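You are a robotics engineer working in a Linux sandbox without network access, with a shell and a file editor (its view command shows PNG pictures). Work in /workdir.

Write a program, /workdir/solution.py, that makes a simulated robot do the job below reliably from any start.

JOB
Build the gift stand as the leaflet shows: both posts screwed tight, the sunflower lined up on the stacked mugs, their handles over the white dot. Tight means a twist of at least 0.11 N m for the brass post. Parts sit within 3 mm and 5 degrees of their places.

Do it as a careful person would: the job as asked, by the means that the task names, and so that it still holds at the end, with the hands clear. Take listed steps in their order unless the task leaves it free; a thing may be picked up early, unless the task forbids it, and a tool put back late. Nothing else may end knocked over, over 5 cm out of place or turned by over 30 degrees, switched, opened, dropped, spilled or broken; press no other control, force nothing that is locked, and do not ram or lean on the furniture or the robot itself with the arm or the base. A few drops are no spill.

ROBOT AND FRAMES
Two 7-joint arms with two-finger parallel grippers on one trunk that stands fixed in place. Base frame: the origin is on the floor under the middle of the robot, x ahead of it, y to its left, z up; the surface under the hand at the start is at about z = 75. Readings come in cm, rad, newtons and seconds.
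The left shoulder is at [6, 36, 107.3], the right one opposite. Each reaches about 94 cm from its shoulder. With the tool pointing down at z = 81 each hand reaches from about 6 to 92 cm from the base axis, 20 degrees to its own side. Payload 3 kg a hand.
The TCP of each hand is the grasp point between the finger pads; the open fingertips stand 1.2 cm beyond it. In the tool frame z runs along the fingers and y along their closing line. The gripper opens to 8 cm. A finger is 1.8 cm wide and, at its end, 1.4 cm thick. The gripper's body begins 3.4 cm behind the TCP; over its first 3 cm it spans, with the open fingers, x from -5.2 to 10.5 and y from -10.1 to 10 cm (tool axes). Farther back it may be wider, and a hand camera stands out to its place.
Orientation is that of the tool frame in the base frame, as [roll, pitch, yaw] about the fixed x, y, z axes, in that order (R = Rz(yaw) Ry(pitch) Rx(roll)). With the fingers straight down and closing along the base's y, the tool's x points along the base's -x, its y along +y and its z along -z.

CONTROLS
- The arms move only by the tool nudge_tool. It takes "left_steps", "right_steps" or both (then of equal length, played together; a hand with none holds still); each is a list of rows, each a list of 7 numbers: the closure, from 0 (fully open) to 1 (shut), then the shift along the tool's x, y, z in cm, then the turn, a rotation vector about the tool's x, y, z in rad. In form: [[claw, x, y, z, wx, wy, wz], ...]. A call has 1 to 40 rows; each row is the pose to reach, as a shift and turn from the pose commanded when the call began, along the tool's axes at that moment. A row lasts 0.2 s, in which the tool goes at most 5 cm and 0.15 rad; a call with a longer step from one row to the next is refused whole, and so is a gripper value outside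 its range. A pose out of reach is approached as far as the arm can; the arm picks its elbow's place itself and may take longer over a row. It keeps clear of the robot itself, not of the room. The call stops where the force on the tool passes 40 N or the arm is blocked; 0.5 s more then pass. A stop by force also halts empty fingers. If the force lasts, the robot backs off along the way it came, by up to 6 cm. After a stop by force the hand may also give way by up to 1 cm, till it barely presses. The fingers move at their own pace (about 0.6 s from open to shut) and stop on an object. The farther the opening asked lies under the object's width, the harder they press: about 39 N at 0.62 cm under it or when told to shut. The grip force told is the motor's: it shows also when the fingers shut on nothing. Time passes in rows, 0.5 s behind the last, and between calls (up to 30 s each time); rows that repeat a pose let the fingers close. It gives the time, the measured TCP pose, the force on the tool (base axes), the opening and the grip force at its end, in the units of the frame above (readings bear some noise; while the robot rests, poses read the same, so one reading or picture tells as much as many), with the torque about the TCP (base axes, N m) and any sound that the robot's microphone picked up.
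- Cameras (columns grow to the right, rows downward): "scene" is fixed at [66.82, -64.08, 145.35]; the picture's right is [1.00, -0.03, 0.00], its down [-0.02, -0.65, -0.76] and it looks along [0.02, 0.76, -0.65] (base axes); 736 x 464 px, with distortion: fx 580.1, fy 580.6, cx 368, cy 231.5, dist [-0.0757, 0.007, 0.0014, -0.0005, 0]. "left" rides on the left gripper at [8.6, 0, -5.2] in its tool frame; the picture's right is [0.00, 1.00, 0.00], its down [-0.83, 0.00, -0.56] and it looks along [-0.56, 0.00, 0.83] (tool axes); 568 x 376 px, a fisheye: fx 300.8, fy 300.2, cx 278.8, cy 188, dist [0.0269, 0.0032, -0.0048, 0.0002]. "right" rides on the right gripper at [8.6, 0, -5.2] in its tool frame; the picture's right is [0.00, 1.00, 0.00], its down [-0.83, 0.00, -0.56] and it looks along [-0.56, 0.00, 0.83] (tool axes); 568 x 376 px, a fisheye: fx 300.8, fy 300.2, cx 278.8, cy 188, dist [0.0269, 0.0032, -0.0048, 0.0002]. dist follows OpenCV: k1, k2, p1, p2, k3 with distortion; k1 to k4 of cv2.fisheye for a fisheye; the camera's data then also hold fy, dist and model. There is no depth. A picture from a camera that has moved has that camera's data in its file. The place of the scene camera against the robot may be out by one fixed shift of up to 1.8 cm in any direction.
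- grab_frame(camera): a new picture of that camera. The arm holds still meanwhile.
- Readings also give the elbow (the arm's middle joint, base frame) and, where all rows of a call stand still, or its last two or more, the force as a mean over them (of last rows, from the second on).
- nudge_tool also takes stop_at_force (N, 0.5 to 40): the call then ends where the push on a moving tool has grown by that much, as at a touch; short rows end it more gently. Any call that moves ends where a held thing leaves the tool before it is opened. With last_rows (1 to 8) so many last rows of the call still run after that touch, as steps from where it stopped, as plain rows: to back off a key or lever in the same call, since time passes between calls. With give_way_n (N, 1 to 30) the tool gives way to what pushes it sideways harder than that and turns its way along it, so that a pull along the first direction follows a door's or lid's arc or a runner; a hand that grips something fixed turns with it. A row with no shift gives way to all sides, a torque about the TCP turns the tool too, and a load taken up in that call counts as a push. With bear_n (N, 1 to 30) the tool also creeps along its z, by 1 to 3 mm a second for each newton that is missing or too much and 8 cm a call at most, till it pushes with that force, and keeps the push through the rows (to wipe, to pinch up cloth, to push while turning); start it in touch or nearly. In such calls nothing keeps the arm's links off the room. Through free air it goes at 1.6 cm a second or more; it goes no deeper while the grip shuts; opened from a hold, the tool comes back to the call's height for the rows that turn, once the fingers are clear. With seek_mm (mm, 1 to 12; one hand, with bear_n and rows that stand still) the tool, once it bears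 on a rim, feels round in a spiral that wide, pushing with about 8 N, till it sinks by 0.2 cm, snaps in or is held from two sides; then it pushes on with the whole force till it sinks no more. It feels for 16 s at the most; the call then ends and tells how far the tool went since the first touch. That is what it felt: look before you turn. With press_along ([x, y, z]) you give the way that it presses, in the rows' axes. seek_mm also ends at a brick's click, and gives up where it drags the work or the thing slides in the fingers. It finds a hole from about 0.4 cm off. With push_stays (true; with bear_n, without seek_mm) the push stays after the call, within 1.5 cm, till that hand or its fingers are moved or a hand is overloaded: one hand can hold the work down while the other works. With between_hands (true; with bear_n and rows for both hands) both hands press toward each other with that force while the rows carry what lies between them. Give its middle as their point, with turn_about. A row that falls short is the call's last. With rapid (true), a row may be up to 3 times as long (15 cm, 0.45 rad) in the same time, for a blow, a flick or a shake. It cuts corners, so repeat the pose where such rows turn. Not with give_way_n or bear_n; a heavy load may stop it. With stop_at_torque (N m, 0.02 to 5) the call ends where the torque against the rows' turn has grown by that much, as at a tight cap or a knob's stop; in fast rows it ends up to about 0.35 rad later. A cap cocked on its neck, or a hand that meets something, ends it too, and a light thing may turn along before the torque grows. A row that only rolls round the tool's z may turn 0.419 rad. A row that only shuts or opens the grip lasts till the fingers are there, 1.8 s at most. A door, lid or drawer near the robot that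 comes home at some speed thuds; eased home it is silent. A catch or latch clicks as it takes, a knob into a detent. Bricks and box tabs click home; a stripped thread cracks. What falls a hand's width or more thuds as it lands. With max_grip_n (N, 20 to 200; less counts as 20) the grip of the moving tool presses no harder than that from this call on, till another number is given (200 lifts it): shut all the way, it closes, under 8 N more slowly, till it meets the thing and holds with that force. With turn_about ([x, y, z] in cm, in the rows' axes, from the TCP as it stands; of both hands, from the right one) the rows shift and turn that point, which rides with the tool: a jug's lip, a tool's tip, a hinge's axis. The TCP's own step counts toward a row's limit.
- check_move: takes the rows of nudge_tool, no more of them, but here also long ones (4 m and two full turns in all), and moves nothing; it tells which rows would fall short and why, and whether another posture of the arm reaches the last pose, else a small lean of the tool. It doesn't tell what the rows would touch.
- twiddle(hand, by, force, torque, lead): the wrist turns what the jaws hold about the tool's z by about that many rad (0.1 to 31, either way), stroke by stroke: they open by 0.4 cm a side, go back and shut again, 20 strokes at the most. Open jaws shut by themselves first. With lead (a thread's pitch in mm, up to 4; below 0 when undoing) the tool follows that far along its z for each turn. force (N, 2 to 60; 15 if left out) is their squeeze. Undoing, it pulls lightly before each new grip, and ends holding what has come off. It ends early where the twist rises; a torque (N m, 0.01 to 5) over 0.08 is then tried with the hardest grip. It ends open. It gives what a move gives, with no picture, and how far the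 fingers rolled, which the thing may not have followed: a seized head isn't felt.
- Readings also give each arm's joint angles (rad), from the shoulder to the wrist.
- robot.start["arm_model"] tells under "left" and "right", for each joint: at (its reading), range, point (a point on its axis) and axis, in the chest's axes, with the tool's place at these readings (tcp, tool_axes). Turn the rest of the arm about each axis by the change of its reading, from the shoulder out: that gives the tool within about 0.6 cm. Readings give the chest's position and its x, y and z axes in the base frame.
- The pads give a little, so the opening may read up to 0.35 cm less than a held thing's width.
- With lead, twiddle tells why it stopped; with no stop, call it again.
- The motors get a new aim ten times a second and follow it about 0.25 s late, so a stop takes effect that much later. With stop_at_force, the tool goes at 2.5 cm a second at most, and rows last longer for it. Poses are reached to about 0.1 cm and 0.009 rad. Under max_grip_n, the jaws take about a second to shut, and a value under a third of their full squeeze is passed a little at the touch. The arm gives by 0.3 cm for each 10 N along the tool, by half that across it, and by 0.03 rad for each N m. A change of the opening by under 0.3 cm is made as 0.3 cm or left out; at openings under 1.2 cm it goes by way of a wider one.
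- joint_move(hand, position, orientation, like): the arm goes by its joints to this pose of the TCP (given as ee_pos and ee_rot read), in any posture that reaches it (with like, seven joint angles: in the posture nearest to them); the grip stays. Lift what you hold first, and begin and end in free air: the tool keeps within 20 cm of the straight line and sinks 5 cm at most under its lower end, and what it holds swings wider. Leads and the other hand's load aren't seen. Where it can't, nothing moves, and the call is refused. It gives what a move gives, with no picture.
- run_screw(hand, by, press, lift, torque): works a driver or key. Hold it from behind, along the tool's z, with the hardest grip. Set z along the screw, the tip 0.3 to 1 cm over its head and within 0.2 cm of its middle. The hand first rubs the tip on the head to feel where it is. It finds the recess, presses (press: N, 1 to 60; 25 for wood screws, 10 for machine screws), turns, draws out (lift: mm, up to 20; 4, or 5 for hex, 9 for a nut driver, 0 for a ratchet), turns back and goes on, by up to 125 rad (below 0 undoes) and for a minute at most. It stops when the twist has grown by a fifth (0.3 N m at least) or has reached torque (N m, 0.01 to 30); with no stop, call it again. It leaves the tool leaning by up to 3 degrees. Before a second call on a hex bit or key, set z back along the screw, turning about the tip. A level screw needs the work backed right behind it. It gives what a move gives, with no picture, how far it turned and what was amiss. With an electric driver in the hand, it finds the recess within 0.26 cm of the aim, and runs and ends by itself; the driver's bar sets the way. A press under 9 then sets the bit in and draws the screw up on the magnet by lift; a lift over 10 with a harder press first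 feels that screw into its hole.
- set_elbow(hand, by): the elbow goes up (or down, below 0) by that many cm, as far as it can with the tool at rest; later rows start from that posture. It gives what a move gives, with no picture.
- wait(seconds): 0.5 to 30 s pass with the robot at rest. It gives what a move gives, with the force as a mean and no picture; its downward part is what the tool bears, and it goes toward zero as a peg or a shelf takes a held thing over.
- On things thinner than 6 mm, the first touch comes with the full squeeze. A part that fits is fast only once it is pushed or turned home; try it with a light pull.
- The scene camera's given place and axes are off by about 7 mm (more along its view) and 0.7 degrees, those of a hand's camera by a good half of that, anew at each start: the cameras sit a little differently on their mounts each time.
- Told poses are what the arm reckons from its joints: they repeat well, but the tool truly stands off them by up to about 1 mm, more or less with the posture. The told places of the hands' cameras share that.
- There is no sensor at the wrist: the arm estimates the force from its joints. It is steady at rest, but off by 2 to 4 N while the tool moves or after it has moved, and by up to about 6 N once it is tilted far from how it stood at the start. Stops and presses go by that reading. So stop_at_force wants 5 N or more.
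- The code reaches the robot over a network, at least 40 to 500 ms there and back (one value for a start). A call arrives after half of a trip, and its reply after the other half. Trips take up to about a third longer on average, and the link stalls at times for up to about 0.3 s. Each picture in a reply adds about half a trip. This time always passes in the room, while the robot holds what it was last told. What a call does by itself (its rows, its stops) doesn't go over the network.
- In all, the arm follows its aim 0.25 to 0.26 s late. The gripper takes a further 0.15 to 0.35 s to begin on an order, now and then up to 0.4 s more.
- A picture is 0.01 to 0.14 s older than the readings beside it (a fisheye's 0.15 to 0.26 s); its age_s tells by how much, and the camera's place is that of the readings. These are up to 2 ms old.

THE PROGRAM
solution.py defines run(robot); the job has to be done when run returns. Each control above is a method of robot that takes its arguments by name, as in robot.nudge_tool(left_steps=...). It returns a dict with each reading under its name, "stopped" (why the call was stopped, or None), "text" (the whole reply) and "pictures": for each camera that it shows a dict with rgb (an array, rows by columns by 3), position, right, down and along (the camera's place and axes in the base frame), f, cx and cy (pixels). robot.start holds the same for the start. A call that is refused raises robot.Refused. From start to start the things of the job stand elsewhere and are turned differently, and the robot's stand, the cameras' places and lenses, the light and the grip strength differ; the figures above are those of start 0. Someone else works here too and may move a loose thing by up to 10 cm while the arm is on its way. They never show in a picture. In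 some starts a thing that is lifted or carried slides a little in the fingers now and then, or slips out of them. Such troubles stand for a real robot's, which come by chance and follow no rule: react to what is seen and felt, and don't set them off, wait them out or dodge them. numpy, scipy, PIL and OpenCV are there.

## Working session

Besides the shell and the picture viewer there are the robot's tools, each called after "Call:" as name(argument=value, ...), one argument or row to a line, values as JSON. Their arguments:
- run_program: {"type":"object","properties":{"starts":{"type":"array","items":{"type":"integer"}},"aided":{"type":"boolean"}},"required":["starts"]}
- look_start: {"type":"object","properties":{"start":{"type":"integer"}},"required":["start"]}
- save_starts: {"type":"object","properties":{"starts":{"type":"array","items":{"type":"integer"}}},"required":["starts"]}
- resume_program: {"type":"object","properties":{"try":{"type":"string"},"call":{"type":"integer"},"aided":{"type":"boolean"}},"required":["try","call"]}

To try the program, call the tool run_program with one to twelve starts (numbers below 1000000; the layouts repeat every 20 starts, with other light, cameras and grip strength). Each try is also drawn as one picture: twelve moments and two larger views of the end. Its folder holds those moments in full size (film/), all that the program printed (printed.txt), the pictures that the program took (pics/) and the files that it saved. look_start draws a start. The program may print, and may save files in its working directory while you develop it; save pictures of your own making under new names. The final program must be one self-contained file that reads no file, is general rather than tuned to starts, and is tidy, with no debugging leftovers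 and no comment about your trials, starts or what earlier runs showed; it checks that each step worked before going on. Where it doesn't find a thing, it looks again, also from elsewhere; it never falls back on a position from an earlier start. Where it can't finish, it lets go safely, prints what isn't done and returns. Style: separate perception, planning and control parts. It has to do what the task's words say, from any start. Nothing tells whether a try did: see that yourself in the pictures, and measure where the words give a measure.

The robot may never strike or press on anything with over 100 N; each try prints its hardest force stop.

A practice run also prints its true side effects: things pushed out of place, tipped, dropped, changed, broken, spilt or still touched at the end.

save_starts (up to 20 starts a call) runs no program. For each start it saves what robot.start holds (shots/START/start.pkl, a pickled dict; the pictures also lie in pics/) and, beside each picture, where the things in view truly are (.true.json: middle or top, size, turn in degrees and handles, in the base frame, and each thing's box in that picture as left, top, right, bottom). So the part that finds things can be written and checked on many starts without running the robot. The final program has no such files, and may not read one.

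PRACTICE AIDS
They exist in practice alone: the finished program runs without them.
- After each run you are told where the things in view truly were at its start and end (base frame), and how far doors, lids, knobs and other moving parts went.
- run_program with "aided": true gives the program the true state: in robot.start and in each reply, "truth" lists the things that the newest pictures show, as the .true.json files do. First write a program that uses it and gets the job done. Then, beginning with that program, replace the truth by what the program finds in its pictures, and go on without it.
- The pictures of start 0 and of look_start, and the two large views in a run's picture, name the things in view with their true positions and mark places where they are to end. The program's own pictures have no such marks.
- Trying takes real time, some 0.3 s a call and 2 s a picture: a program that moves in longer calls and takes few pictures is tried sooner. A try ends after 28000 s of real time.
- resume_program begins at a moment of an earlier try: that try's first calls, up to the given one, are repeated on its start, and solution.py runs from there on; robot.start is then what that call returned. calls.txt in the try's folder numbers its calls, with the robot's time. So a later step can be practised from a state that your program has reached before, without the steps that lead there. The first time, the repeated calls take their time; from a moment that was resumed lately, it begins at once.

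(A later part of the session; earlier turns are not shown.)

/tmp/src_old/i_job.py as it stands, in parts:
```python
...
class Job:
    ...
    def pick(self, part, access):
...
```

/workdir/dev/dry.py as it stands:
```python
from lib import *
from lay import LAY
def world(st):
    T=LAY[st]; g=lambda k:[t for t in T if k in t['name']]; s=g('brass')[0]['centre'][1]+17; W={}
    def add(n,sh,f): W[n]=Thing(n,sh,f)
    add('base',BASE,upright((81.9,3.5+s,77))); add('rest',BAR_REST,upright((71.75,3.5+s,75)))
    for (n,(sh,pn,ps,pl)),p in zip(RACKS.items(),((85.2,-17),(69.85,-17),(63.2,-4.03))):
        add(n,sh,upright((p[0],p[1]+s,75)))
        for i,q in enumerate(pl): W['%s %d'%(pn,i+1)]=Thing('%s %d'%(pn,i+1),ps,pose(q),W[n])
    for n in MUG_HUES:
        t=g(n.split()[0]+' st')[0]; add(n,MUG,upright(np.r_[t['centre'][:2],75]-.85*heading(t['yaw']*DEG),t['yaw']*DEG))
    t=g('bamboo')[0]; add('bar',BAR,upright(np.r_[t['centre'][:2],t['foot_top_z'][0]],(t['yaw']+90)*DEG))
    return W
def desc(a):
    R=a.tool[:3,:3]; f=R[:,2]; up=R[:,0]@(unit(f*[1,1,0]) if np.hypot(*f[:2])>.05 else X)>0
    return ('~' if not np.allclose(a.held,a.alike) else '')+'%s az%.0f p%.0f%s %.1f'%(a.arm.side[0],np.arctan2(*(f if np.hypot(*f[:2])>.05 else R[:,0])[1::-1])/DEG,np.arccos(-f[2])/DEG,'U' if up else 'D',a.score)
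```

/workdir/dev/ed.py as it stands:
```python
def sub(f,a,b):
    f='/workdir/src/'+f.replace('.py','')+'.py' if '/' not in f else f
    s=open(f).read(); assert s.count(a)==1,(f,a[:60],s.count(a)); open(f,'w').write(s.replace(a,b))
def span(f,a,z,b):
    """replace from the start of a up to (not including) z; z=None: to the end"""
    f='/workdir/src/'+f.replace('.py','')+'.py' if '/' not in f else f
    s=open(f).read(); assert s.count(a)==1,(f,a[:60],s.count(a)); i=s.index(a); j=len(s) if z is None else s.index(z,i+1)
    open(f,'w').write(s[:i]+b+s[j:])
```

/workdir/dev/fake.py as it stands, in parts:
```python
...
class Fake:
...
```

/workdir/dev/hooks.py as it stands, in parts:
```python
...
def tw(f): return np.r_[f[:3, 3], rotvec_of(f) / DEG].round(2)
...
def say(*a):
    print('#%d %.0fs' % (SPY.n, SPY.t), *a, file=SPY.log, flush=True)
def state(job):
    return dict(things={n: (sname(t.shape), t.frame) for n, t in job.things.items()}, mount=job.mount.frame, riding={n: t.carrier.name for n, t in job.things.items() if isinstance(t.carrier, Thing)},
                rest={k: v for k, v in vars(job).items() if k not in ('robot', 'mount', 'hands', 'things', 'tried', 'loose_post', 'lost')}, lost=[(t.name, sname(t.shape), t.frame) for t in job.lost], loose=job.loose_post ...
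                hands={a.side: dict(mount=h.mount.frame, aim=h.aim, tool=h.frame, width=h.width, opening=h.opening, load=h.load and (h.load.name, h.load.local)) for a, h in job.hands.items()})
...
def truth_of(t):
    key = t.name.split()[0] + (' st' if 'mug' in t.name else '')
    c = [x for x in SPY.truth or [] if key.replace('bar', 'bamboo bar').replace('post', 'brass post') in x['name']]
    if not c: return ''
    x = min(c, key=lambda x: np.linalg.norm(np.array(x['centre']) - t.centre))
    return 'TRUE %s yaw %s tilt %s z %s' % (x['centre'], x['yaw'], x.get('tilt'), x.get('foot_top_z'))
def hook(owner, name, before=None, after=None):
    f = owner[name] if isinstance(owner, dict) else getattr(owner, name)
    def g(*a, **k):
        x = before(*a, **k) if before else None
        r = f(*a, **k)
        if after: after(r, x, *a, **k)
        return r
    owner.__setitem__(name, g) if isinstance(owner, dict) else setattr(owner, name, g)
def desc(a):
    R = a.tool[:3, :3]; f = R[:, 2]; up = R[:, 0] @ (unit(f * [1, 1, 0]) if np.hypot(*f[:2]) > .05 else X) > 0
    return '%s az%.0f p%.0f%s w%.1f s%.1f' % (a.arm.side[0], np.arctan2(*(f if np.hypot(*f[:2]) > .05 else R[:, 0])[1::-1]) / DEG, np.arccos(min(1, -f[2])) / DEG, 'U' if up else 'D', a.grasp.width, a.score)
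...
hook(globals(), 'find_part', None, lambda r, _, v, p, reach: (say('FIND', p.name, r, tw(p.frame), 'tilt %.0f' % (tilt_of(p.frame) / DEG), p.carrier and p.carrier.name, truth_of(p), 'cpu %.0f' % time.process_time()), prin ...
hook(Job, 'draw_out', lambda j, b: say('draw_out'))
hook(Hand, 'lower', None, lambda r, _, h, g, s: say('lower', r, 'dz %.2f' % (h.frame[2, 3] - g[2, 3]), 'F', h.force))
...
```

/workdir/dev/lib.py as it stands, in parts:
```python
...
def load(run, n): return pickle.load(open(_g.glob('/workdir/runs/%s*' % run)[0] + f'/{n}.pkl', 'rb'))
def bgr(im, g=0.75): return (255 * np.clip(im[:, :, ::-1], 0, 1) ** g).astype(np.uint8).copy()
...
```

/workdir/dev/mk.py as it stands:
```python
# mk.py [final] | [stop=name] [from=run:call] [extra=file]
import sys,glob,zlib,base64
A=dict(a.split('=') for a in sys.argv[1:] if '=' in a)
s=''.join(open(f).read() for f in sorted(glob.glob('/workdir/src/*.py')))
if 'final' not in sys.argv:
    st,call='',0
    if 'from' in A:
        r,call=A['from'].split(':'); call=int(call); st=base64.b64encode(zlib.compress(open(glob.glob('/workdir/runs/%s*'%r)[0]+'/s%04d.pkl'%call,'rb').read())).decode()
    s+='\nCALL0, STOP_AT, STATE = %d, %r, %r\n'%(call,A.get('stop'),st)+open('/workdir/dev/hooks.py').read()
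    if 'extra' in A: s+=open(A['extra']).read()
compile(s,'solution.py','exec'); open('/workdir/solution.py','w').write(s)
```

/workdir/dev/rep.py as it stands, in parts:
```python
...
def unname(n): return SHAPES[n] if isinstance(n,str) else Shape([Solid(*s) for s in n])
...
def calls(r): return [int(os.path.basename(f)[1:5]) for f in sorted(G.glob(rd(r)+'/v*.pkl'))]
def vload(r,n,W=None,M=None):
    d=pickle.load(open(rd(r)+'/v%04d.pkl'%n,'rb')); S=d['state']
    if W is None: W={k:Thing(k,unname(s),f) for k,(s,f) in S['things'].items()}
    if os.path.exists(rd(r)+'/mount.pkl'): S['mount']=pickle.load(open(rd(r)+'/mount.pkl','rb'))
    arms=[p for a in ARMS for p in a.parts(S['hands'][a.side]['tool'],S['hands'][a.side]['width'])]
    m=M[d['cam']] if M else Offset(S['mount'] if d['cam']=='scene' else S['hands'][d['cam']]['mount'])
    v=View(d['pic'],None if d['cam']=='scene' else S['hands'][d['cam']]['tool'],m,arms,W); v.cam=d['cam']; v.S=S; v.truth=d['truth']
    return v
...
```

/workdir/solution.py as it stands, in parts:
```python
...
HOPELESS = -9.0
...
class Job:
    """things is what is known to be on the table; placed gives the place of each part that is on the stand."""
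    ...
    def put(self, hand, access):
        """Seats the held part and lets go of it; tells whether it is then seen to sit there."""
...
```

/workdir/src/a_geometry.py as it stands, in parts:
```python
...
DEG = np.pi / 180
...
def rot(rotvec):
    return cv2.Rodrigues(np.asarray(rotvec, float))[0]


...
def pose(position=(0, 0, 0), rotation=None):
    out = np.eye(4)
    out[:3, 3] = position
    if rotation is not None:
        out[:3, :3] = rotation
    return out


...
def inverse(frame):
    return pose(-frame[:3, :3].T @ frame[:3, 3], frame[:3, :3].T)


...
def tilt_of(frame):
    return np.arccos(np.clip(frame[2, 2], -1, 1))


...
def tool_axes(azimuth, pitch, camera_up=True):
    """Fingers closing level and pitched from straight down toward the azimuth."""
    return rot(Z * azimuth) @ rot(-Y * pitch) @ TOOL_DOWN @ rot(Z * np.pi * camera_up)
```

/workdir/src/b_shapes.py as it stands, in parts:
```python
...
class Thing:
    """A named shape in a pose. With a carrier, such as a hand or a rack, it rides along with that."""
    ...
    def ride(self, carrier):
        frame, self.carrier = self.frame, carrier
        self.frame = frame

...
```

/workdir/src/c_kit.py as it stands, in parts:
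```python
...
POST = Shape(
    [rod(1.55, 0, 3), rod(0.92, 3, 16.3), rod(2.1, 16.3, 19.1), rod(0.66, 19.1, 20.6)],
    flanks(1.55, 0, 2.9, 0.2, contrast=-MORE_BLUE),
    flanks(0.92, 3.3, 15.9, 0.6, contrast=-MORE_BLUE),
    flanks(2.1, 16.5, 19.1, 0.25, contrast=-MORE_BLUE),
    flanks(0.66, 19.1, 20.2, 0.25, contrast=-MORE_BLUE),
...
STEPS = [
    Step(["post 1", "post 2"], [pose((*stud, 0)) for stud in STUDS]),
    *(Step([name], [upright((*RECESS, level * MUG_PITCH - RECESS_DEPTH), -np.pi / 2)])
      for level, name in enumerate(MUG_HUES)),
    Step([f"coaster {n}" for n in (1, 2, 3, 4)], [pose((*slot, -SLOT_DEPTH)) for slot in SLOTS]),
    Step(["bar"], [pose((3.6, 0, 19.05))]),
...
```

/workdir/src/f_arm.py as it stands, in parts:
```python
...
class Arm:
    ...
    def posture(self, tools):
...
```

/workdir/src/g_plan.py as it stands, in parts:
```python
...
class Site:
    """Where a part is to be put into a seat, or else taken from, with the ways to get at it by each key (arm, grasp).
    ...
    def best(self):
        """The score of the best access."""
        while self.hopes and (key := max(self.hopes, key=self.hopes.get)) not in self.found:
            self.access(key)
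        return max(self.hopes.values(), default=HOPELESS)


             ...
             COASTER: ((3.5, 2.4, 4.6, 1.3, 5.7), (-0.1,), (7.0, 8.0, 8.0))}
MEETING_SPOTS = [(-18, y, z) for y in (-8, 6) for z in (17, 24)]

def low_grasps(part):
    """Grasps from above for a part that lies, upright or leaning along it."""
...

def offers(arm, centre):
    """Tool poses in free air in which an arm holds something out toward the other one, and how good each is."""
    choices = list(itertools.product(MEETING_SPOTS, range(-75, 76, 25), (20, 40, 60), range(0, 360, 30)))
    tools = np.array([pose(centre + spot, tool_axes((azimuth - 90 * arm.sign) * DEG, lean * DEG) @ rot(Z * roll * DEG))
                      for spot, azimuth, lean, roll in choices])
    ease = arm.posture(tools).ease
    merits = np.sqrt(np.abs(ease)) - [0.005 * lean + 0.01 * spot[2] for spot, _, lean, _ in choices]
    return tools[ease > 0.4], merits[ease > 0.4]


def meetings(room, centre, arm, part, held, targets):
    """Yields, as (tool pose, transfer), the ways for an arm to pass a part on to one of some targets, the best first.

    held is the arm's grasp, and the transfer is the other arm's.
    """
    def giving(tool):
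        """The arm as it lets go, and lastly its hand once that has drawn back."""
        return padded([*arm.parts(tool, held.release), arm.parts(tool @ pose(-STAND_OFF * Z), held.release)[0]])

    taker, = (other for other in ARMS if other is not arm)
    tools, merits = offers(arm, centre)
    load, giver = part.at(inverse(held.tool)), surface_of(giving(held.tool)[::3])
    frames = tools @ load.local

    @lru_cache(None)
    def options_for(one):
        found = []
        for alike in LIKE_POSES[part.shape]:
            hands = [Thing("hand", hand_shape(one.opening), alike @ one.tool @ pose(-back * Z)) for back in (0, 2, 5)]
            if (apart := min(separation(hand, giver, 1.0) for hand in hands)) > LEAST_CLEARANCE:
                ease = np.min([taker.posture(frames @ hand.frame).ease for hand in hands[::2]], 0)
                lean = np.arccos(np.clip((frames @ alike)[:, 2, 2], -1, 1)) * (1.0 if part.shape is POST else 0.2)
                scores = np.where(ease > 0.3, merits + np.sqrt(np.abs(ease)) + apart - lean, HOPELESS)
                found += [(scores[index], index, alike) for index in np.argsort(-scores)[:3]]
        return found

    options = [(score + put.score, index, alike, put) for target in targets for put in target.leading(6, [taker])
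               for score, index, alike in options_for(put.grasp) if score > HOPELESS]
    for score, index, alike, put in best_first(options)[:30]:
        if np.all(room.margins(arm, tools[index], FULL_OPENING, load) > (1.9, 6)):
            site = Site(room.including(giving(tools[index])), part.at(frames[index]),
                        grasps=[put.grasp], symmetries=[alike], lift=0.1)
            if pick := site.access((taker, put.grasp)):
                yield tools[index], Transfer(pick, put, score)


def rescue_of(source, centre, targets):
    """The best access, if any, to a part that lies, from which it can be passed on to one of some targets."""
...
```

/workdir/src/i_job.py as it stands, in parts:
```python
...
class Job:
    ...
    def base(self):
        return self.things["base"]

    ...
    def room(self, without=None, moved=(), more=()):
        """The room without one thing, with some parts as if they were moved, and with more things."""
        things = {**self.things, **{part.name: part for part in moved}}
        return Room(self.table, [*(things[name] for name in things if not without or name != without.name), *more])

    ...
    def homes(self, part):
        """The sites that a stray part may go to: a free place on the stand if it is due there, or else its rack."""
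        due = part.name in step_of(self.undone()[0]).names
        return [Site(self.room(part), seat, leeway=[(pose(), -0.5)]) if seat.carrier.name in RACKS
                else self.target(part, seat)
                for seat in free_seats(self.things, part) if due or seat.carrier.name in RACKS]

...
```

```bash
cd /workdir; for f in $(grep -l "slipped out" runs/*/log.txt); do echo "== $f"; grep -n -B4 "MISHAP.*slipped out" $f | cut -c1-210 | sed 's/J \[.*\] E/E/'; grep "FIND" $f | cut -c1-200; done 2>&1 | head -120
```

```text
== runs/026_start1/log.txt
42-#49 107s     l 1 c1.00  [81.57, -11.99, 93.8] F [-0.3, -0.4, 0.4] T [0.1, 0.06, -0.3] w 2.13 
43-#50 110s     l 11 c1.00 {'stop_at_force': 15.0} [81.6, -12.01, 98.83] F [-1.3, -0.6, -1.8] T [0.17, -0.04, -0.36] w 2.13 
44-#50 110s put post 1 l az45 p40U w2.1 s2.1 [85.5  13.45 76.96 -0.05  0.05 44.98] w 2.13
45-#52 113s     l 16 c1.00  [84.98, 10.77, 101.72] F [-2.2, 0.3, 1.6] T [0.05, -0.05, -0.36] w 0.0 stopped in row 12 (left hand): the held thing left the tool; the commanded pose is now the measured one
46:#52 113s MISHAP the post 1 slipped out of the fingers
== runs/028_start27/log.txt
523-#637 1407s     l 11 c0.00 {'stop_at_force': 8.0} [80.63, 22.47, 81.77] F [-0.3, -1.4, -1.1] T [0.1, -0.19, -0.14] w 7.78 
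524-#638 1409s     l 1 c1.00  [80.62, 22.46, 81.76] F [-0.7, -1.2, -0.6] T [0.08, -0.23, -0.18] w 6.94 
525-#639 1411s     l 10 c1.00 {'stop_at_force': 15.0} [80.58, 22.48, 84.72] F [-0.2, 0.6, -0.6] T [-0.15, -0.14, -0.16] w 5.86 stopped in row 7 (left hand): the held thing left the tool; the commanded pose is n
526-#639 1411s MISHAP the coaster 2 did not come free
527:#640 1412s MISHAP the coaster 2 slipped out of the fingers
== runs/028_start35/log.txt
43-#47 117s     r 1 c0.44  [80.76, -20.63, 97.35] F [-4.0, 0.4, 0.8] T [0.03, -0.37, -0.25] w 4.5 
44-#48 120s     r 11 c0.44 {'stop_at_force': 8.0} [81.66, -17.2, 93.79] F [0.3, 0.5, 0.5] T [0.03, 0.0, -0.1] w 4.5 
45-#49 121s     r 1 c1.00  [81.68, -17.23, 93.84] F [0.4, 0.2, 0.3] T [0.06, 0.05, -0.08] w 2.13 
46-#50 124s     r 15 c1.00 {'stop_at_force': 15.0} [81.68, -17.17, 97.92] F [-0.2, 0.1, -0.7] T [0.11, -0.13, -0.09] w 0.0 stopped in row 9 (right hand): the held thing left the tool; the commanded pose is now 
47:#50 124s MISHAP the post 1 slipped out of the fingers
--
699-#853 2043s     r 11 c0.00 {'stop_at_force': 8.0} [63.2, -2.38, 81.49] F [-0.8, 0.0, 0.4] T [0.16, -0.12, -0.02] w 8.0 
700-#854 2045s     r 1 c1.00  [63.19, -2.38, 81.44] F [-0.5, 0.1, 0.3] T [0.17, -0.1, 0.02] w 6.95 
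701-#855 2047s     r 10 c1.00 {'stop_at_force': 15.0} [63.13, -2.39, 85.55] F [-2.3, -0.6, -0.2] T [0.14, -0.22, -0.19] w 5.95 stopped in row 10 (right hand): the held thing left the tool; the commanded pose is
702-#855 2047s MISHAP the coaster 3 did not come free
703:#856 2049s MISHAP the coaster 3 slipped out of the fingers
== runs/031_start49/log.txt
203-#203 422s     r 1 c0.44  [86.2, -15.74, 98.14] F [0.6, -1.8, 0.4] T [0.15, -0.03, 0.05] w 4.54 
204-#204 424s     r 10 c0.44 {'stop_at_force': 8.0} [88.48, -16.95, 93.91] F [0.9, -1.9, 1.2] T [0.19, 0.07, 0.01] w 4.54 
205-#205 426s     r 1 c1.00  [88.46, -16.93, 93.84] F [0.7, -2.1, 1.1] T [0.19, 0.07, 0.05] w 2.12 
206-#206 428s     r 13 c1.00  [88.47, -16.89, 97.89] F [0.3, -2.0, -0.8] T [0.09, -0.07, 0.1] w 0.0 stopped in row 8 (right hand): the held thing left the tool; the commanded pose is now the measured one
207:#206 428s MISHAP the post 2 slipped out of the fingers
== runs/031_start67/log.txt
156-#161 323s     l 1 c0.78  [63.7, -7.15, 89.73] F [0.5, 1.7, 0.0] T [-0.1, 0.1, 0.03] w 1.84 
157-#162 326s     l 11 c0.78 {'stop_at_force': 8.0} [64.85, -7.0, 84.85] F [-0.5, 0.7, 1.0] T [-0.07, -0.03, 0.0] w 1.84 
158-#163 327s     l 1 c1.00  [64.86, -7.0, 84.86] F [0.1, 2.2, 0.8] T [-0.18, -0.05, -0.08] w 0.34 
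159-#164 329s     l 14 c1.00  [64.89, -7.03, 88.16] F [0.7, 1.7, -1.3] T [-0.03, 0.02, -0.08] w 0.0 stopped in row 7 (left hand): the held thing left the tool; the commanded pose is now the measured one
160:#164 329s MISHAP the spoon 1 slipped out of the fingers
== runs/033_start86/log.txt
305-#413 866s     l 1 c1.00  [79.45, 22.79, 79.02] F [-0.3, -1.4, 2.8] T [0.11, -0.01, 0.04] w 5.37 E3 
306-#414 868s     l 7 c1.00 {'stop_at_force': 15.0} [79.47, 22.79, 82.06] F [0.0, -1.5, -0.7] T [0.23, 0.0, -0.02] w 5.37 E3 
307-#414 868s put blue mug l az-40 p42U w5.5 s2.0 [ 80.67   3.52  85.44   0.     0.   -89.95] w 5.37
308-#416 872s     l 17 c1.00  [78.04, 18.23, 86.14] F [-0.2, 0.1, 0.3] T [-0.02, -0.06, -0.25] w 0.55 E4 stopped in row 13 (left hand): the held thing left the tool; the c
309:#416 872s MISHAP the blue mug slipped out of the fingers
== runs/033_start87/log.txt
48-#53 128s     l 1 c1.00  [81.66, -6.95, 93.88] F [-1.6, -1.3, 2.9] T [0.12, -0.16, 0.25] w 2.15 E3 
49-#54 131s     l 15 c1.00 {'stop_at_force': 15.0} [81.67, -6.92, 100.89] F [-0.6, -2.3, 0.6] T [0.36, -0.09, 0.09] w 2.15 E3 
50-#54 131s put post 1 l az15 p30U w2.1 s2.2 [85.51 18.52 76.91  0.    0.03 14.98] w 2.15
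51-#56 135s     l 16 c1.00  [85.41, 18.44, 103.78] F [-0.9, -0.9, 3.7] T [-0.08, -0.08, 0.08] w 0.0 E0 stopped in row 13 (left hand): the held thing left the tool; the com
52:#56 135s MISHAP the post 1 slipped out of the fingers
== runs/034_start100/log.txt
451-#569 1198s     r 1 c1.00  [63.21, 1.14, 81.53] F [0.2, -0.5, 1.2] T [0.11, 0.14, 0.09] w 6.94 E6 
452-#570 1201s     r 10 c1.00 {'stop_at_force': 15.0} [63.21, 1.09, 86.06] F [0.0, -0.5, -0.2] T [0.08, 0.04, -0.02] w 6.94 E5 
453-#570 1201s put coaster 4 r az90 p12D w7.0 s2.4 [80.57 -7.09 75.77  1.7   0.    0.28] w 6.94
454-#572 1204s     r 14 c1.00  [68.79, -4.42, 89.98] F [-0.5, -0.6, 1.4] T [0.18, 0.08, 0.11] w 1.95 E5 stopped in row 7 (right hand): the held thing left the tool; the co
455:#572 1204s MISHAP the coaster 4 slipped out of the fingers
#619 1269s FIND coaster 4 True [65.67 -3.1  76.78 90.1   3.86  3.62] tilt 90 None TRUE [65.9, -6.5, 76.8] yaw 95.0 tilt 180 z [76.6, 77.1] cpu 284
== runs/034_start108/log.txt
553-#664 1390s     l 1 c0.78  [66.09, -12.07, 89.51] F [0.1, -0.1, -1.2] T [-0.03, -0.02, 0.28] w 1.83 E5 
554-#665 1393s     l 11 c0.78 {'stop_at_force': 8.0} [68.06, -12.02, 84.97] F [2.3, -1.5, -0.3] T [0.04, 0.05, -0.05] w 1.83 E5 
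555-#666 1394s     l 1 c1.00  [68.06, -12.02, 84.96] F [2.3, -1.7, -0.2] T [0.06, 0.06, -0.03] w 0.34 E5 
556-#667 1396s     l 16 c1.00 {'stop_at_force': 15.0} [68.08, -12.04, 88.3] F [1.1, -0.1, -1.2] T [0.04, 0.07, 0.08] w 0.0 E5 stopped in row 8 (left hand): the held thing 
557:#667 1396s MISHAP the spoon 2 slipped out of the fingers
#711 1462s FIND spoon 2 True [ 68.09 -12.01  75.55   0.27   3.37  18.75] tilt 3 spoon rack TRUE [68.2, -11.9, 80.6] yaw -74.0 tilt 3 z [75.3, 85.8] cpu 284
#711 1462s FIND spoon 3 True [ 85.79  -2.3   90.13   0.     0.   -10.36] tilt 0 bar TRUE [85.6, -2.2, 95.2] yaw -91.0 tilt 0 z [90.0, 100.4] cpu 305
#711 1462s FIND coaster 1 True [80.83 16.2  75.77 -3.66  0.1  -0.91] tilt 4 base TRUE [80.7, 16.4, 79.3] yaw -91.0 tilt 87 z [75.8, 82.8] cpu 328
#711 1462s FIND coaster 3 True [80.58 -2.07 75.77  2.87  0.05 -0.59] tilt 3 base TRUE [80.5, -2.2, 79.3] yaw 90.0 tilt 93 z [75.8, 82.8] cpu 349
#711 1462s FIND coaster 4 True [80.66  0.96 75.8  -2.4  -0.11 -0.03] tilt 2 base TRUE [80.5, 1.1, 79.3] yaw -91.0 tilt 88 z [75.8, 82.8] cpu 370
#711 1462s FIND bar True [85.91  8.55 96.01  0.    0.   -0.77] tilt 0 base TRUE [85.8, 8.5, 96.6] yaw -91.0 tilt 0 z [96.0, 97.2] cpu 374
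#779 1617s FIND coaster 3 False [80.66 -1.62 77.09  5.65 -0.77 -0.66] tilt 6 None TRUE [85.4, -1.7, 75.2] yaw -133.0 tilt 180 z [75.0, 75.5] cpu 484
#779 1617s FIND spoon 1 False [85.84  0.61 89.84  0.    0.   -0.82] tilt 0 bar TRUE [74.8, -12.0, 80.6] yaw -90.0 tilt 2 z [75.4, 85.8] cpu 531
#779 1617s FIND spoon 3 False [ 86.01  -2.25  89.85   0.2   -0.07 -10.25] tilt 0 bar TRUE [74.8, -12.0, 80.6] yaw -90.0 tilt 2 z [75.4, 85.8] cpu 580
#779 1617s FIND spoon 4 True [ 74.8  -11.98  75.57   0.     0.    -2.78] tilt 0 spoon rack TRUE [74.8, -12.0, 80.6] yaw -90.0 tilt 2 z [75.4, 85.8] cpu 599
#779 1617s FIND coaster 1 False [80.88 16.26 75.6  -3.66  0.1  -0.97] tilt 4 base TRUE [85.4, -1.7, 75.2] yaw -133.0 tilt 180 z [75.0, 75.5] cpu 648
#779 1617s FIND coaster 2 False [80.71 19.3  75.75 -2.53 -0.03 -0.47] tilt 3 base TRUE [63.9, 8.1, 82.0] yaw 173.0 tilt 116 z [77.9, 86.0] cpu 682
#779 1617s FIND coaster 4 False [80.7   1.03 75.64 -2.4  -0.11 -0.09] tilt 2 base TRUE [85.4, -1.7, 75.2] yaw -133.0 tilt 180 z [75.0, 75.5] cpu 716
#779 1617s FIND orange mug False [ 80.82   8.72  89.89  -0.    -0.   -90.55] tilt 0 base TRUE [194.1, 817.6, -5999.5] yaw -45.0 tilt 71 z [-6004.0, -5995.0] cpu 737
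#779 1617s FIND green mug False [ 80.82   8.72  76.39  -0.    -0.   -90.55] tilt 0 base TRUE [66.9, -7.3, 78.1] yaw 90.0 tilt 90 z [73.6, 82.6] cpu 760
#779 1617s FIND blue mug False [ 80.82   8.72  85.39  -0.    -0.   -90.55] tilt 0 base TRUE [92.7, 818.7, -5999.8] yaw 162.0 tilt 69 z [-6004.9, -5994.7] cpu 787
#779 1617s FIND teal mug False [ 80.82   8.72  80.89  -0.    -0.   -90.55] tilt 0 base TRUE [61.6, -7.8, 78.6] yaw -28.0 tilt 116 z [74.9, 82.3] cpu 817
#779 1617s FIND bar True [ 102.04    6.26   74.7    34.14    0.59 -176.22] tilt 22 None TRUE [61.8, -10.7, 81.2] yaw -131.0 tilt 107 z [75.0, 87.5] cpu 842
#779 1617s FIND spoon 2 True [ 68.24 -12.01  75.76   2.42  -2.35   6.11] tilt 3 spoon rack TRUE [67.9, -12.2, 80.6] yaw -75.0 tilt 4 z [75.3, 85.9] cpu 855
#818 1700s FIND coaster 3 False [80.66 -1.62 77.09  5.65 -0.77 -0.66] tilt 6 None TRUE [85.4, -1.7, 75.2] yaw -133.0 tilt 180 z [75.0, 75.5] cpu 940
#818 1700s FIND spoon 1 False [ 104.2    14.31   69.18   34.14    0.59 -176.22] tilt 22 bar TRUE [74.8, -12.0, 80.6] yaw -90.0 tilt 2 z [75.4, 85.8] cpu 982
#818 1700s FIND spoon 3 False [103.97  17.16  69.11 -32.4   -2.95 168.09] tilt 22 bar TRUE [74.8, -12.0, 80.6] yaw -90.0 tilt 2 z [75.4, 85.8] cpu 1030
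#818 1700s FIND coaster 1 False [81.24 16.08 75.51 -3.66  0.13 -1.88] tilt 4 base TRUE [85.4, -1.7, 75.2] yaw -133.0 tilt 180 z [75.0, 75.5] cpu 1070
#818 1700s FIND coaster 2 False [81.12 19.12 75.66 -2.53 -0.01 -1.39] tilt 3 base TRUE [63.9, 8.1, 82.0] yaw 173.0 tilt 116 z [77.9, 86.0] cpu 1111
#818 1700s FIND coaster 4 False [80.82  0.85 75.55 -2.4  -0.09 -1.  ] tilt 2 base TRUE [85.4, -1.7, 75.2] yaw -133.0 tilt 180 z [75.0, 75.5] cpu 1152
#818 1700s FIND orange mug False [ 81.06   8.54  89.8   -0.    -0.   -91.46] tilt 0 base TRUE [194.1, 817.6, -5999.5] yaw -45.0 tilt 71 z [-6004.0, -5995.0] cpu 1172
#818 1700s FIND green mug False [ 81.06   8.54  76.3   -0.    -0.   -91.46] tilt 0 base TRUE [66.9, -7.3, 78.1] yaw 90.0 tilt 90 z [73.6, 82.6] cpu 1196
#818 1700s FIND blue mug False [ 81.06   8.54  85.3   -0.    -0.   -91.46] tilt 0 base TRUE [92.7, 818.7, -5999.8] yaw 162.0 tilt 69 z [-6004.9, -5994.7] cpu 1225
#818 1700s FIND teal mug False [ 81.06   8.54  80.8   -0.    -0.   -91.46] tilt 0 base TRUE [61.6, -7.8, 78.6] yaw -28.0 tilt 116 z [74.9, 82.3] cpu 1249
#862 1793s FIND coaster 3 False [80.66 -1.62 77.09  5.65 -0.77 -0.66] tilt 6 None TRUE [85.4, -1.7, 75.2] yaw -133.0 tilt 180 z [75.0, 75.5] cpu 1327
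#862 1793s FIND spoon 1 False [ 104.2    14.31   69.18   34.14    0.59 -176.22] tilt 22 bar TRUE [74.8, -12.0, 80.6] yaw -90.0 tilt 2 z [75.4, 85.8] cpu 1368
#862 1793s FIND spoon 3 False [103.97  17.16  69.11 -32.4   -2.95 168.09] tilt 22 bar TRUE [74.8, -12.0, 80.6] yaw -90.0 tilt 2 z [75.4, 85.8] cpu 1410
#862 1793s FIND spoon 4 True [ 74.85 -12.02  75.64   0.     0.    12.09] tilt 0 spoon rack TRUE [74.8, -12.0, 80.6] yaw -90.0 tilt 2 z [75.4, 85.8] cpu 1427
#862 1793s FIND coaster 1 False [81.39 16.04 75.42 -3.66  0.16 -2.78] tilt 4 base TRUE [85.4, -1.7, 75.2] yaw -133.0 tilt 180 z [75.0, 75.5] cpu 1477
#862 1793s FIND coaster 2 False [81.32 19.08 75.57 -2.53  0.01 -2.29] tilt 3 base TRUE [63.9, 8.1, 82.0] yaw 173.0 tilt 116 z [77.9, 86.0] cpu 1518
#862 1793s FIND coaster 4 False [80.73  0.82 75.46 -2.4  -0.07 -1.9 ] tilt 2 base TRUE [85.4, -1.7, 75.2] yaw -133.0 tilt 180 z [75.0, 75.5] cpu 1561
#862 1793s FIND orange mug False [ 81.09   8.5   89.72  -0.    -0.   -92.36] tilt 0 base  cpu 1591
#862 1793s FIND green mug False [ 81.09   8.5   76.22  -0.    -0.   -92.36] tilt 0 base TRUE [66.9, -7.3, 78.1] yaw 90.0 tilt 90 z [73.6, 82.6] cpu 1619
#862 1793s FIND blue mug False [ 81.09   8.5   85.22  -0.    -0.   -92.36] tilt 0 base TRUE [92.7, 818.7, -5999.8] yaw 162.0 tilt 69 z [-6004.9, -5994.7] cpu 1650
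#862 1793s FIND teal mug False [ 81.09   8.5   80.72  -0.    -0.   -92.36] tilt 0 base TRUE [61.6, -7.8, 78.6] yaw -28.0 tilt 116 z [74.9, 82.3] cpu 1681
#906 1884s FIND coaster 3 False [80.66 -1.62 77.09  5.65 -0.77 -0.66] tilt 6 None TRUE [85.4, -1.7, 75.2] yaw -133.0 tilt 180 z [75.0, 75.5] cpu 1760
#906 1884s FIND spoon 1 False [ 104.2    14.31   69.18   34.14    0.59 -176.22] tilt 22 bar TRUE [74.8, -12.0, 80.6] yaw -90.0 tilt 2 z [75.4, 85.8] cpu 1806
#906 1884s FIND spoon 3 False [103.97  17.16  69.11 -32.4   -2.95 168.09] tilt 22 bar TRUE [74.8, -12.0, 80.6] yaw -90.0 tilt 2 z [75.4, 85.8] cpu 1862
#906 1884s FIND spoon 4 True [ 74.81 -11.96  75.54   0.     0.    -2.04] tilt 0 spoon rack TRUE [74.8, -12.0, 80.6] yaw -90.0 tilt 2 z [75.4, 85.8] cpu 1878
#906 1884s FIND coaster 1 False [81.6  16.01 75.37 -3.66  0.21 -4.21] tilt 4 base TRUE [85.4, -1.7, 75.2] yaw -133.0 tilt 180 z [75.0, 75.5] cpu 1921
#906 1884s FIND coaster 2 False [81.6  19.05 75.52 -2.53  0.04 -3.72] tilt 3 base TRUE [63.9, 8.1, 82.0] yaw 173.0 tilt 116 z [77.9, 86.0] cpu 1964
#906 1884s FIND coaster 4 False [80.56  0.81 75.41 -2.4  -0.04 -3.33] tilt 2 base TRUE [85.4, -1.7, 75.2] yaw -133.0 tilt 180 z [75.0, 75.5] cpu 2005
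#906 1884s FIND orange mug False [ 81.11   8.48  89.66  -0.    -0.   -93.8 ] tilt 0 base TRUE [194.1, 817.6, -5999.5] yaw -45.0 tilt 71 z [-6004.0, -5995.0] cpu 2034
#906 1884s FIND green mug False [ 81.11   8.48  76.16  -0.    -0.   -93.8 ] tilt 0 base TRUE [66.9, -7.3, 78.1] yaw 90.0 tilt 90 z [73.6, 82.6] cpu 2061
#906 1884s FIND blue mug False [ 81.11   8.48  85.16  -0.    -0.   -93.8 ] tilt 0 base TRUE [92.7, 818.7, -5999.8] yaw 162.0 tilt 69 z [-6004.9, -5994.7] cpu 2088
#906 1884s FIND teal mug False [ 81.11   8.48  80.66  -0.    -0.   -93.8 ] tilt 0 base TRUE [61.6, -7.8, 78.6] yaw -28.0 tilt 116 z [74.9, 82.3] cpu 2116
```

```bash
cd /workdir; ls runs/034_start100/s*.pkl | tr '\n' ' '; grep -n -A12 "MISHAP the coaster 4 slipped" runs/034_start100/log.txt | cut -c1-160 | head -8; cat dev/rep.py; tail -3 runs/033_start87/log.txt | cut -c1-200; ls runs/033_start87 runs/026_start1 | head -40; (./py dev/fake.py 0 1 > /tmp/f1.txt 2>&1 & ./py dev/fake.py 6 > /tmp/f2.txt 2>&1; wait; cat /tmp/f1.txt /tmp/f2.txt)
```

```text
runs/034_start100/s0044.pkl runs/034_start100/s0080.pkl runs/034_start100/s0174.pkl runs/034_start100/s0202.pkl runs/034_start100/s0329.pkl runs/034_start100/s0359.pkl runs/034_start100/s0386.pkl runs/034_start100/s0415.pkl runs/034_start100/s0444.pkl runs/034_start100/s0476.pkl runs/034_start100/s0504.pkl runs/034_start100/s0532.pkl runs/034_start100/s0560.pkl runs/034_start100/s0573.pkl runs/034_start100/s0619.pkl 455:#572 1204s MISHAP the coaster 4 slipped out of the fingers
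456-#573 1207s     r 13 c1.00 {'stop_at_force': 10.0} [68.77, -4.49, 96.0] F [-2.4, 1.4, 0.5] T [-0.22, -0.29, 0.1] w 0.0 J [ 0.1  0.6  0.4  1.6 -0.   0.9 -1.1]
457-#573 1207s SEARCH 0 cpu 224
458-#575 1211s     r 16 c1.00  [45.98, -41.01, 105.82] F [0.1, 1.7, 3.0] T [-0.26, 0.07, 0.07] w 0.0 J [-0.3 -0.4  0.1  2.5  0.1  1.  -1.2] E2 
459-#577 1215s     l 14 c0.03  [67.63, 11.96, 104.68] F [0.6, 0.0, -0.2] T [-0.14, -0.02, 0.09] w 7.76 J [-0.3  0.5  0.8  1.6 -0.4  1.2  0.3] E7 
460-#578 1216s     l 1 c0.00  [67.58, 11.98, 104.68] F [1.5, 1.0, 1.0] T [-0.2, 0.13, 0.03] w 7.76 J [-0.3  0.5  0.8  1.6 -0.4  1.2  0.3] E7 
461-#582 1222s     l 15 c0.00  [70.93, 15.94, 105.68] F [0.7, 0.0, 0.7] T [-0.02, 0.05, -0.02] w 7.76 J [-0.4  0.6  1.   1.5 -0.5  1.3 -1.2] E10 
462-#586 1227s     l 15 c0.00  [73.04, 20.94, 106.79] F [0.7, 1.6, -1.3] T [-0.23, -0.03, -0.04] w 7.76 J [-0.9  0.6  1.3  1.9 -1.1  0.6 -2.4] E15 
from lib import *
import glob as G,os
SHAPES={k:v for k,v in list(globals().items()) if isinstance(v,Shape)}
def unname(n): return SHAPES[n] if isinstance(n,str) else Shape([Solid(*s) for s in n])
def rd(r): return sorted(G.glob('/workdir/runs/%s*'%r))[0] if not os.path.isdir('/workdir/runs/'+r) else '/workdir/runs/'+r
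def calls(r): return [int(os.path.basename(f)[1:5]) for f in sorted(G.glob(rd(r)+'/v*.pkl'))]
def vload(r,n,W=None,M=None):
    d=pickle.load(open(rd(r)+'/v%04d.pkl'%n,'rb')); S=d['state']
    if W is None: W={k:Thing(k,unname(s),f) for k,(s,f) in S['things'].items()}
    if os.path.exists(rd(r)+'/mount.pkl'): S['mount']=pickle.load(open(rd(r)+'/mount.pkl','rb'))
    arms=[p for a in ARMS for p in a.parts(S['hands'][a.side]['tool'],S['hands'][a.side]['width'])]
    m=M[d['cam']] if M else Offset(S['mount'] if d['cam']=='scene' else S['hands'][d['cam']]['mount'])
    v=View(d['pic'],None if d['cam']=='scene' else S['hands'][d['cam']]['tool'],m,arms,W); v.cam=d['cam']; v.S=S; v.truth=d['truth']
    return v
def resid(pairs,key=lambda r:(round(float(r['radius']),2),round(float(r['centre'][2])//1.0),r['face'].any()),reach=3):
    D={}
    for v,t in pairs:
        tr=trace(v,t)
        if not len(tr.points): continue
        m,c=nearest_edges(v,tr,reach); sc=np.linalg.norm(tr.points-v.eye,axis=1)/v.lens[1]
        for i,mi,ci,s in zip(tr.rows,m,c,sc): D.setdefault(key(t.shape.outline[i]),[]).append((mi*s,ci,mi))
    for k in sorted(D):
        a=np.array(D[k]); g=a[a[:,1]>.3]
        print(k,len(a),'found %.2f'%(len(g)/len(a)),'med %.3f cm %.2f px'%(np.median(g[:,0]),np.median(g[:,2])) if len(g) else '',end=' | ')
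    print()
#450 668s found []
#450 668s MISHAP the post 1 was not found
#452 673s     r 15 c0.00  [46.03, -41.02, 105.92] F [-0.3, 0.6, -1.5] T [0.03, 0.08, 0.08] w 8.0 J [ 0.2 -0.5 -0.4  2.5 -0.2  1.  -1.2] E5 
runs/026_start1:
calls.txt
film
film.png
log.txt
mount.pkl
pics
printed.txt
s0041.pkl
solution.py
v0005.pkl
v0009.pkl
v0013.pkl
v0017.pkl
v0021.pkl
v0027.pkl
v0031.pkl
v0035.pkl
v0039.pkl
v0046.pkl
v0057.pkl
v0058.pkl
v0064.pkl
v0065.pkl
v0071.pkl
v0072.pkl
v0077.pkl
v0078.pkl
v0084.pkl
v0085.pkl
v0092.pkl
v0093.pkl
v0100.pkl
v0101.pkl
v0105.pkl
v0106.pkl
v0112.pkl
v0113.pkl
v0117.pkl
v0118.pkl
0 cpu 85 sim 1187 blue STAGE@[ 80.  26. -90.][l az35 p30U 2.4 > l az-80 p30U 2.4]; spoon 2[r az0 p35D 1.6 > r az0 p35D 1.3]; spoon 1[l az0 p25D 2.5 > l az0 p25D 1.4]
1 cpu 184 sim 1260 blue STAGE@[ 90.  30. 180.][l az-40 p42U 2.4 > l az30 p42U 2.3]; DRAG True [-7.   0.1  0. ]; bar[l az179 p0D 1.9 > ~l az0 p6D 1.3]; spoon 2[l az0 p35D 2.2 > l az0 p35D 1.2]; spoon 4[l az0 p25D 2.5 > l az0 p25D 1.4]
6 cpu 97 sim 1247 blue STAGE@[83. 23. 30.][l az6 p45U 1.0 > l az-50 p45U 1.4]; blue STAGE@[71. 25. 90.][l az40 p30U 2.4 > l az100 p30U 2.4]; spoon 2[r az0 p35D 1.6 > r az0 p35D 1.3]; spoon 1[l az0 p25D 2.5 > l az0 p25D 1.4]
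```

```bash
cd /workdir; ./py - <<'E'
from rep import *
for r in ('033_start87','026_start1'):
    c=calls(r); v=vload(r,c[-1]); print(r,c[-1],[(t['name'],t['centre'],t.get('tilt'),t['yaw']) for t in v.truth or [] if 'post' in t['name'] and 'brass' in t['name']])
    ims=[bgr(vload(r,n).image) for n in c[::-1] if vload(r,n).cam=='scene'][:1]
    cv2.imwrite('/tmp/%s.png'%r,ims[0])
cv2.imwrite('v/a.png',np.hstack([cv2.imread('/tmp/%s.png'%r) for r in ('033_start87','026_start1')]))
E
grep -h "FIND" runs/033_start87/log.txt | cut -c1-200
cat > dev/resc3.py <<'E'
from resc2 import *
from rep import unname
S=pickle.load(open(sys.argv[1],'rb'))
R=Fake(); job=R.job=Job(R); job.things.update({n:Thing(n,unname(s),f) for n,(s,f) in S['things'].items()}); vars(job).update(S['rest'])
for n,c in S['riding'].items(): job.things[n].ride(job.things[c])
job.placed={n:next(q for st in STEPS for q in st.places if np.allclose(p,q)) for n,p in job.placed.items()}
p=job.things[sys.argv[2]]; t=time.time()
src=Site(job.room(p),p,grasps=list(low_grasps(p)),symmetries=[pose()]); homes=job.homes(p); pick=rescue_of(src,job.base.position,homes)
print(p.centre,len(src.scores),src.best(),pick and desc(pick),time.time()-t)
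if pick:
    for tool,way in itertools.islice(meetings(src.room,job.base.position,pick.arm,p,pick.grasp,homes),8):
        d=lambda T:'az%.0f p%.0f'%(np.arctan2(T[1,2],T[0,2])/DEG,np.arccos(-T[2,2])/DEG)
        print('%s | give %s %s take %s tilt %.0f | %s %s %.1f'%(desc(pick),tool[:3,3],d(tool),desc(way.pick),tilt_of(way.pick.frame)/DEG,desc(way.put),way.put.site.part.carrier.name,way.score))
E
./py dev/resc3.py runs/034_start100/s0619.pkl "coaster 4"
```

```text
033_start87 450 [('brass post', [82.1, 25.7, 79.7], 79, -13.0), ('brass post', [88.6, -7.0, 85.7], 0, -90.0)]
026_start1 359 [('brass post', [90.0, 14.8, 77.1], 96, -34.0), ('brass post', [88.6, -12.0, 85.7], 0, -90.0)]
[65.96 -6.59 76.77] 198 1.1636854959640768 l az5 p45U 1.2 3.1298670768737793
l az5 p45U 1.2 | give [64.17 -4.5  93.92] az-115 p20 take r az65 p95D 2.4 tilt 115 | ~r az90 p22D 2.4 base 4.7
l az5 p45U 1.2 | give [64.17  9.5  93.92] az-165 p20 take r az-12 p97D 2.4 tilt 117 | ~r az90 p22D 2.4 base 4.7
```

View /workdir/v/a.png

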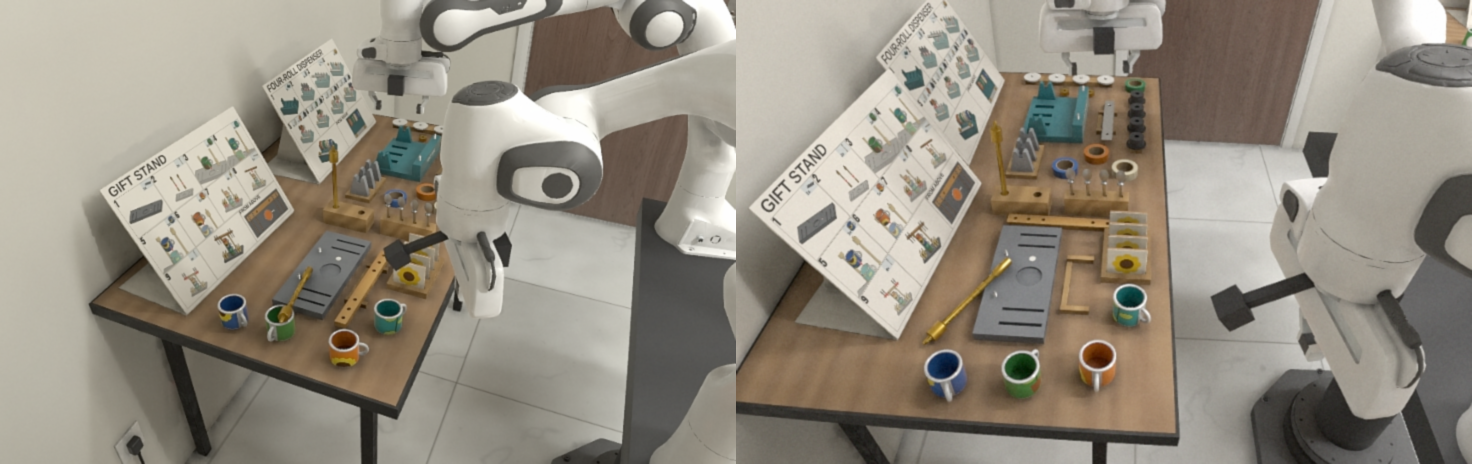

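```bash
cd /workdir; cat > /tmp/e3.py <<'E'
from ed import *
span('g_plan','def offers(arm, centre):','def meetings(','''def comfort(arm, tools):
    """How well an arm holds its hand in each of some poses: with ease, and pointing rather down."""
    ease, lean = arm.posture(tools).ease, np.arccos(np.clip(-tools[:, 2, 2], -1, 1))
    return np.where(ease > 0.3, np.sqrt(np.abs(ease)) - 0.5 * lean ** 2, HOPELESS)


def offers(arm, centre):
    """Tool poses in free air in which an arm holds something out toward the other one."""
    choices = itertools.product(MEETING_SPOTS, range(-75, 76, 25), (15, 30, 45, 60, 75), range(0, 360, 30))
    tools = np.array([pose(centre + spot, tool_axes((azimuth - 90 * arm.sign) * DEG, lean * DEG) @ rot(Z * roll * DEG))
                      for spot, azimuth, lean, roll in choices])
    return tools[comfort(arm, tools) > HOPELESS]


''')
sub('g_plan','''    tools, merits = offers(arm, centre)
''','''    tools = offers(arm, centre)
''')
sub('g_plan','''    frames = tools @ load.local
''','''    frames, merits = tools @ load.local, comfort(arm, tools)
''')
sub('g_plan','''                ease = np.min([taker.posture(frames @ hand.frame).ease for hand in hands[::2]], 0)
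                lean = np.arccos(np.clip((frames @ alike)[:, 2, 2], -1, 1)) * (1.0 if part.shape is POST else 0.2)
                scores = np.where(ease > 0.3, merits + np.sqrt(np.abs(ease)) + apart - lean, HOPELESS)
                found += [(scores[index], index, alike) for index in np.argsort(-scores)[:3]]
''','''                scores = merits + apart + np.min([comfort(taker, frames @ hand.frame) for hand in hands[::2]], 0)
                scores -= 0.7 * np.linalg.norm(frames[:, :2, 2], axis=1) * (part.shape is POST)
                found += [(scores[index], index, alike) for index in np.argsort(-scores)[:4]]
''')
sub('g_plan','if score > HOPELESS]\n    for score, index','if score > -3]\n    for score, index')
sub('g_plan','MEETING_SPOTS = [(-18, y, z) for y in (-8, 6) for z in (17, 24)]','MEETING_SPOTS = [(-18, y, 21) for y in (-10, -2, 6)]')
E
./py /tmp/e3.py; ./py dev/resc3.py runs/034_start100/s0619.pkl "coaster 4"; ./py dev/resc2.py coaster post spoon | grep -v NONE
```

```text
[65.96 -6.59 76.77] 198 1.1636854959640768 l az5 p45U 1.2 3.309601306915283
l az5 p45U 1.2 | give [64.17 -6.5  97.92] az-115 p60 take r az65 p55U 2.4 tilt 75 | ~r az90 p22D 2.4 base 4.4
l az5 p45U 1.2 | give [64.17  1.5  97.92] az-90 p60 take r az90 p55U 2.4 tilt 75 | ~r az90 p22D 2.4 base 4.4
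l az5 p45U 1.2 | give [64.17  9.5  97.92] az-90 p60 take r az90 p55U 2.4 tilt 75 | ~r az90 p22D 2.4 base 4.4
l az5 p45U 1.2 | give [64.17 -6.5  97.92] az-90 p60 take r az90 p55U 2.4 tilt 75 | ~r az90 p22D 2.4 base 4.4
l az5 p45U 1.2 | give [64.17  9.5  97.92] az-90 p60 take r az90 p65U 2.5 tilt 75 | ~r az90 p12D 2.4 base 4.2
l az5 p45U 1.2 | give [64.17 -6.5  97.92] az-90 p60 take r az90 p65U 2.5 tilt 75 | ~r az90 p12D 2.4 base 4.2
l az5 p45U 1.2 | give [64.17  1.5  97.92] az-90 p60 take r az90 p65U 2.5 tilt 75 | ~r az90 p12D 2.4 base 4.2
l az5 p45U 1.2 | give [64.17 -6.5  97.92] az-115 p60 take r az65 p65U 2.5 tilt 75 | ~r az90 p12D 2.4 base 4.2
3 spoon 3 [83.6 -8.7 77.4] az 71 tilt 83 1s r az71 p22D 1.5 | give az90 p45 take l az-95 p59U 2.5 tilt 66 | l az0 p25D 2.0 spoon rack 4.2
6 spoon 4 [ 76.8 -17.3  75.5] az -82 tilt 87 2s r az-82 p3D 0.9 | give az115 p45 take l az-72 p44U 2.5 tilt 52 | l az0 p25D 2.0 spoon rack 4.4
6 post 1 [71.9 -6.1 77.9] az 123 tilt 90 2s r az123 p15D 1.3 | give az90 p45 take l az-90 p35D 2.3 tilt 60 | l az0 p25U 2.3 base 4.2
11 coaster 1 [66.4  5.5 77. ] az 91 tilt 56 6s l az94 p4U 2.1 | give az-90 p60 take r az92 p47U 2.4 tilt 41 | ~r az-2 p35U 2.4 base 4.5
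8 coaster 4 [75.2  2.3 76.8] az -0 tilt 62 6s r az1 p28D 1.4 | give az115 p45 take l az-86 p47U 2.2 tilt 52 | l az0 p45U 1.8 coaster rack 3.7
17 spoon 4 [74.8 -5.4 76.9] az 20 tilt 69 3s l az20 p21D 2.2 | give az-90 p45 take r az69 p47D 2.4 tilt 45 | r az0 p15D 1.8 spoon rack 4.2
18 coaster 2 [69.   6.4 76.6] az 4 tilt 67 6s l az-162 p7U 2.0 | give az-90 p45 take r az90 p35D 1.3 tilt 15 | ~r az90 p18D 2.4 base 4.1
```

```bash
cd /workdir; ./py - <<'E'
from ed import *
sub('/workdir/dev/hooks.py',"hook(Job, 'draw_out',","""hook(Job, 'rescue', lambda j, p: (pickle.dump(state(j), open('s%04d.pkl' % SPY.n, 'wb')), say('RESCUE', p.name)), lambda r, _, j, p: print('#%d' % SPY.n, 'RESCUE', p.name, r))
hook(Job, 'deliver', lambda j, h: say('DELIVER', h.load.name, h.arm.side, 'cpu %.0f' % time.process_time()), lambda r, _, j, h: print('#%d' % SPY.n, 'DELIVERED'))
hook(Job, 'seize', None, lambda h, _, j, p, a: say('seized', p.name, h.arm.side, h.width, truth_of(p)))
hook(Job, 'back_off', lambda j, h: h.aim, lambda r, a, j, h: say('back_off', h.aim[:3, 3] - a[:3, 3]))
hook(globals(), 'find_bowl', lambda v, p: p.frame, lambda r, f, v, p: say('bowl', tw(inverse(f) @ p.frame)[5]))
hook(Job, 'draw_out',""")
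E
./py dev/mk.py from=034_start100:573 stop=bar
```

```text
(no output)
```

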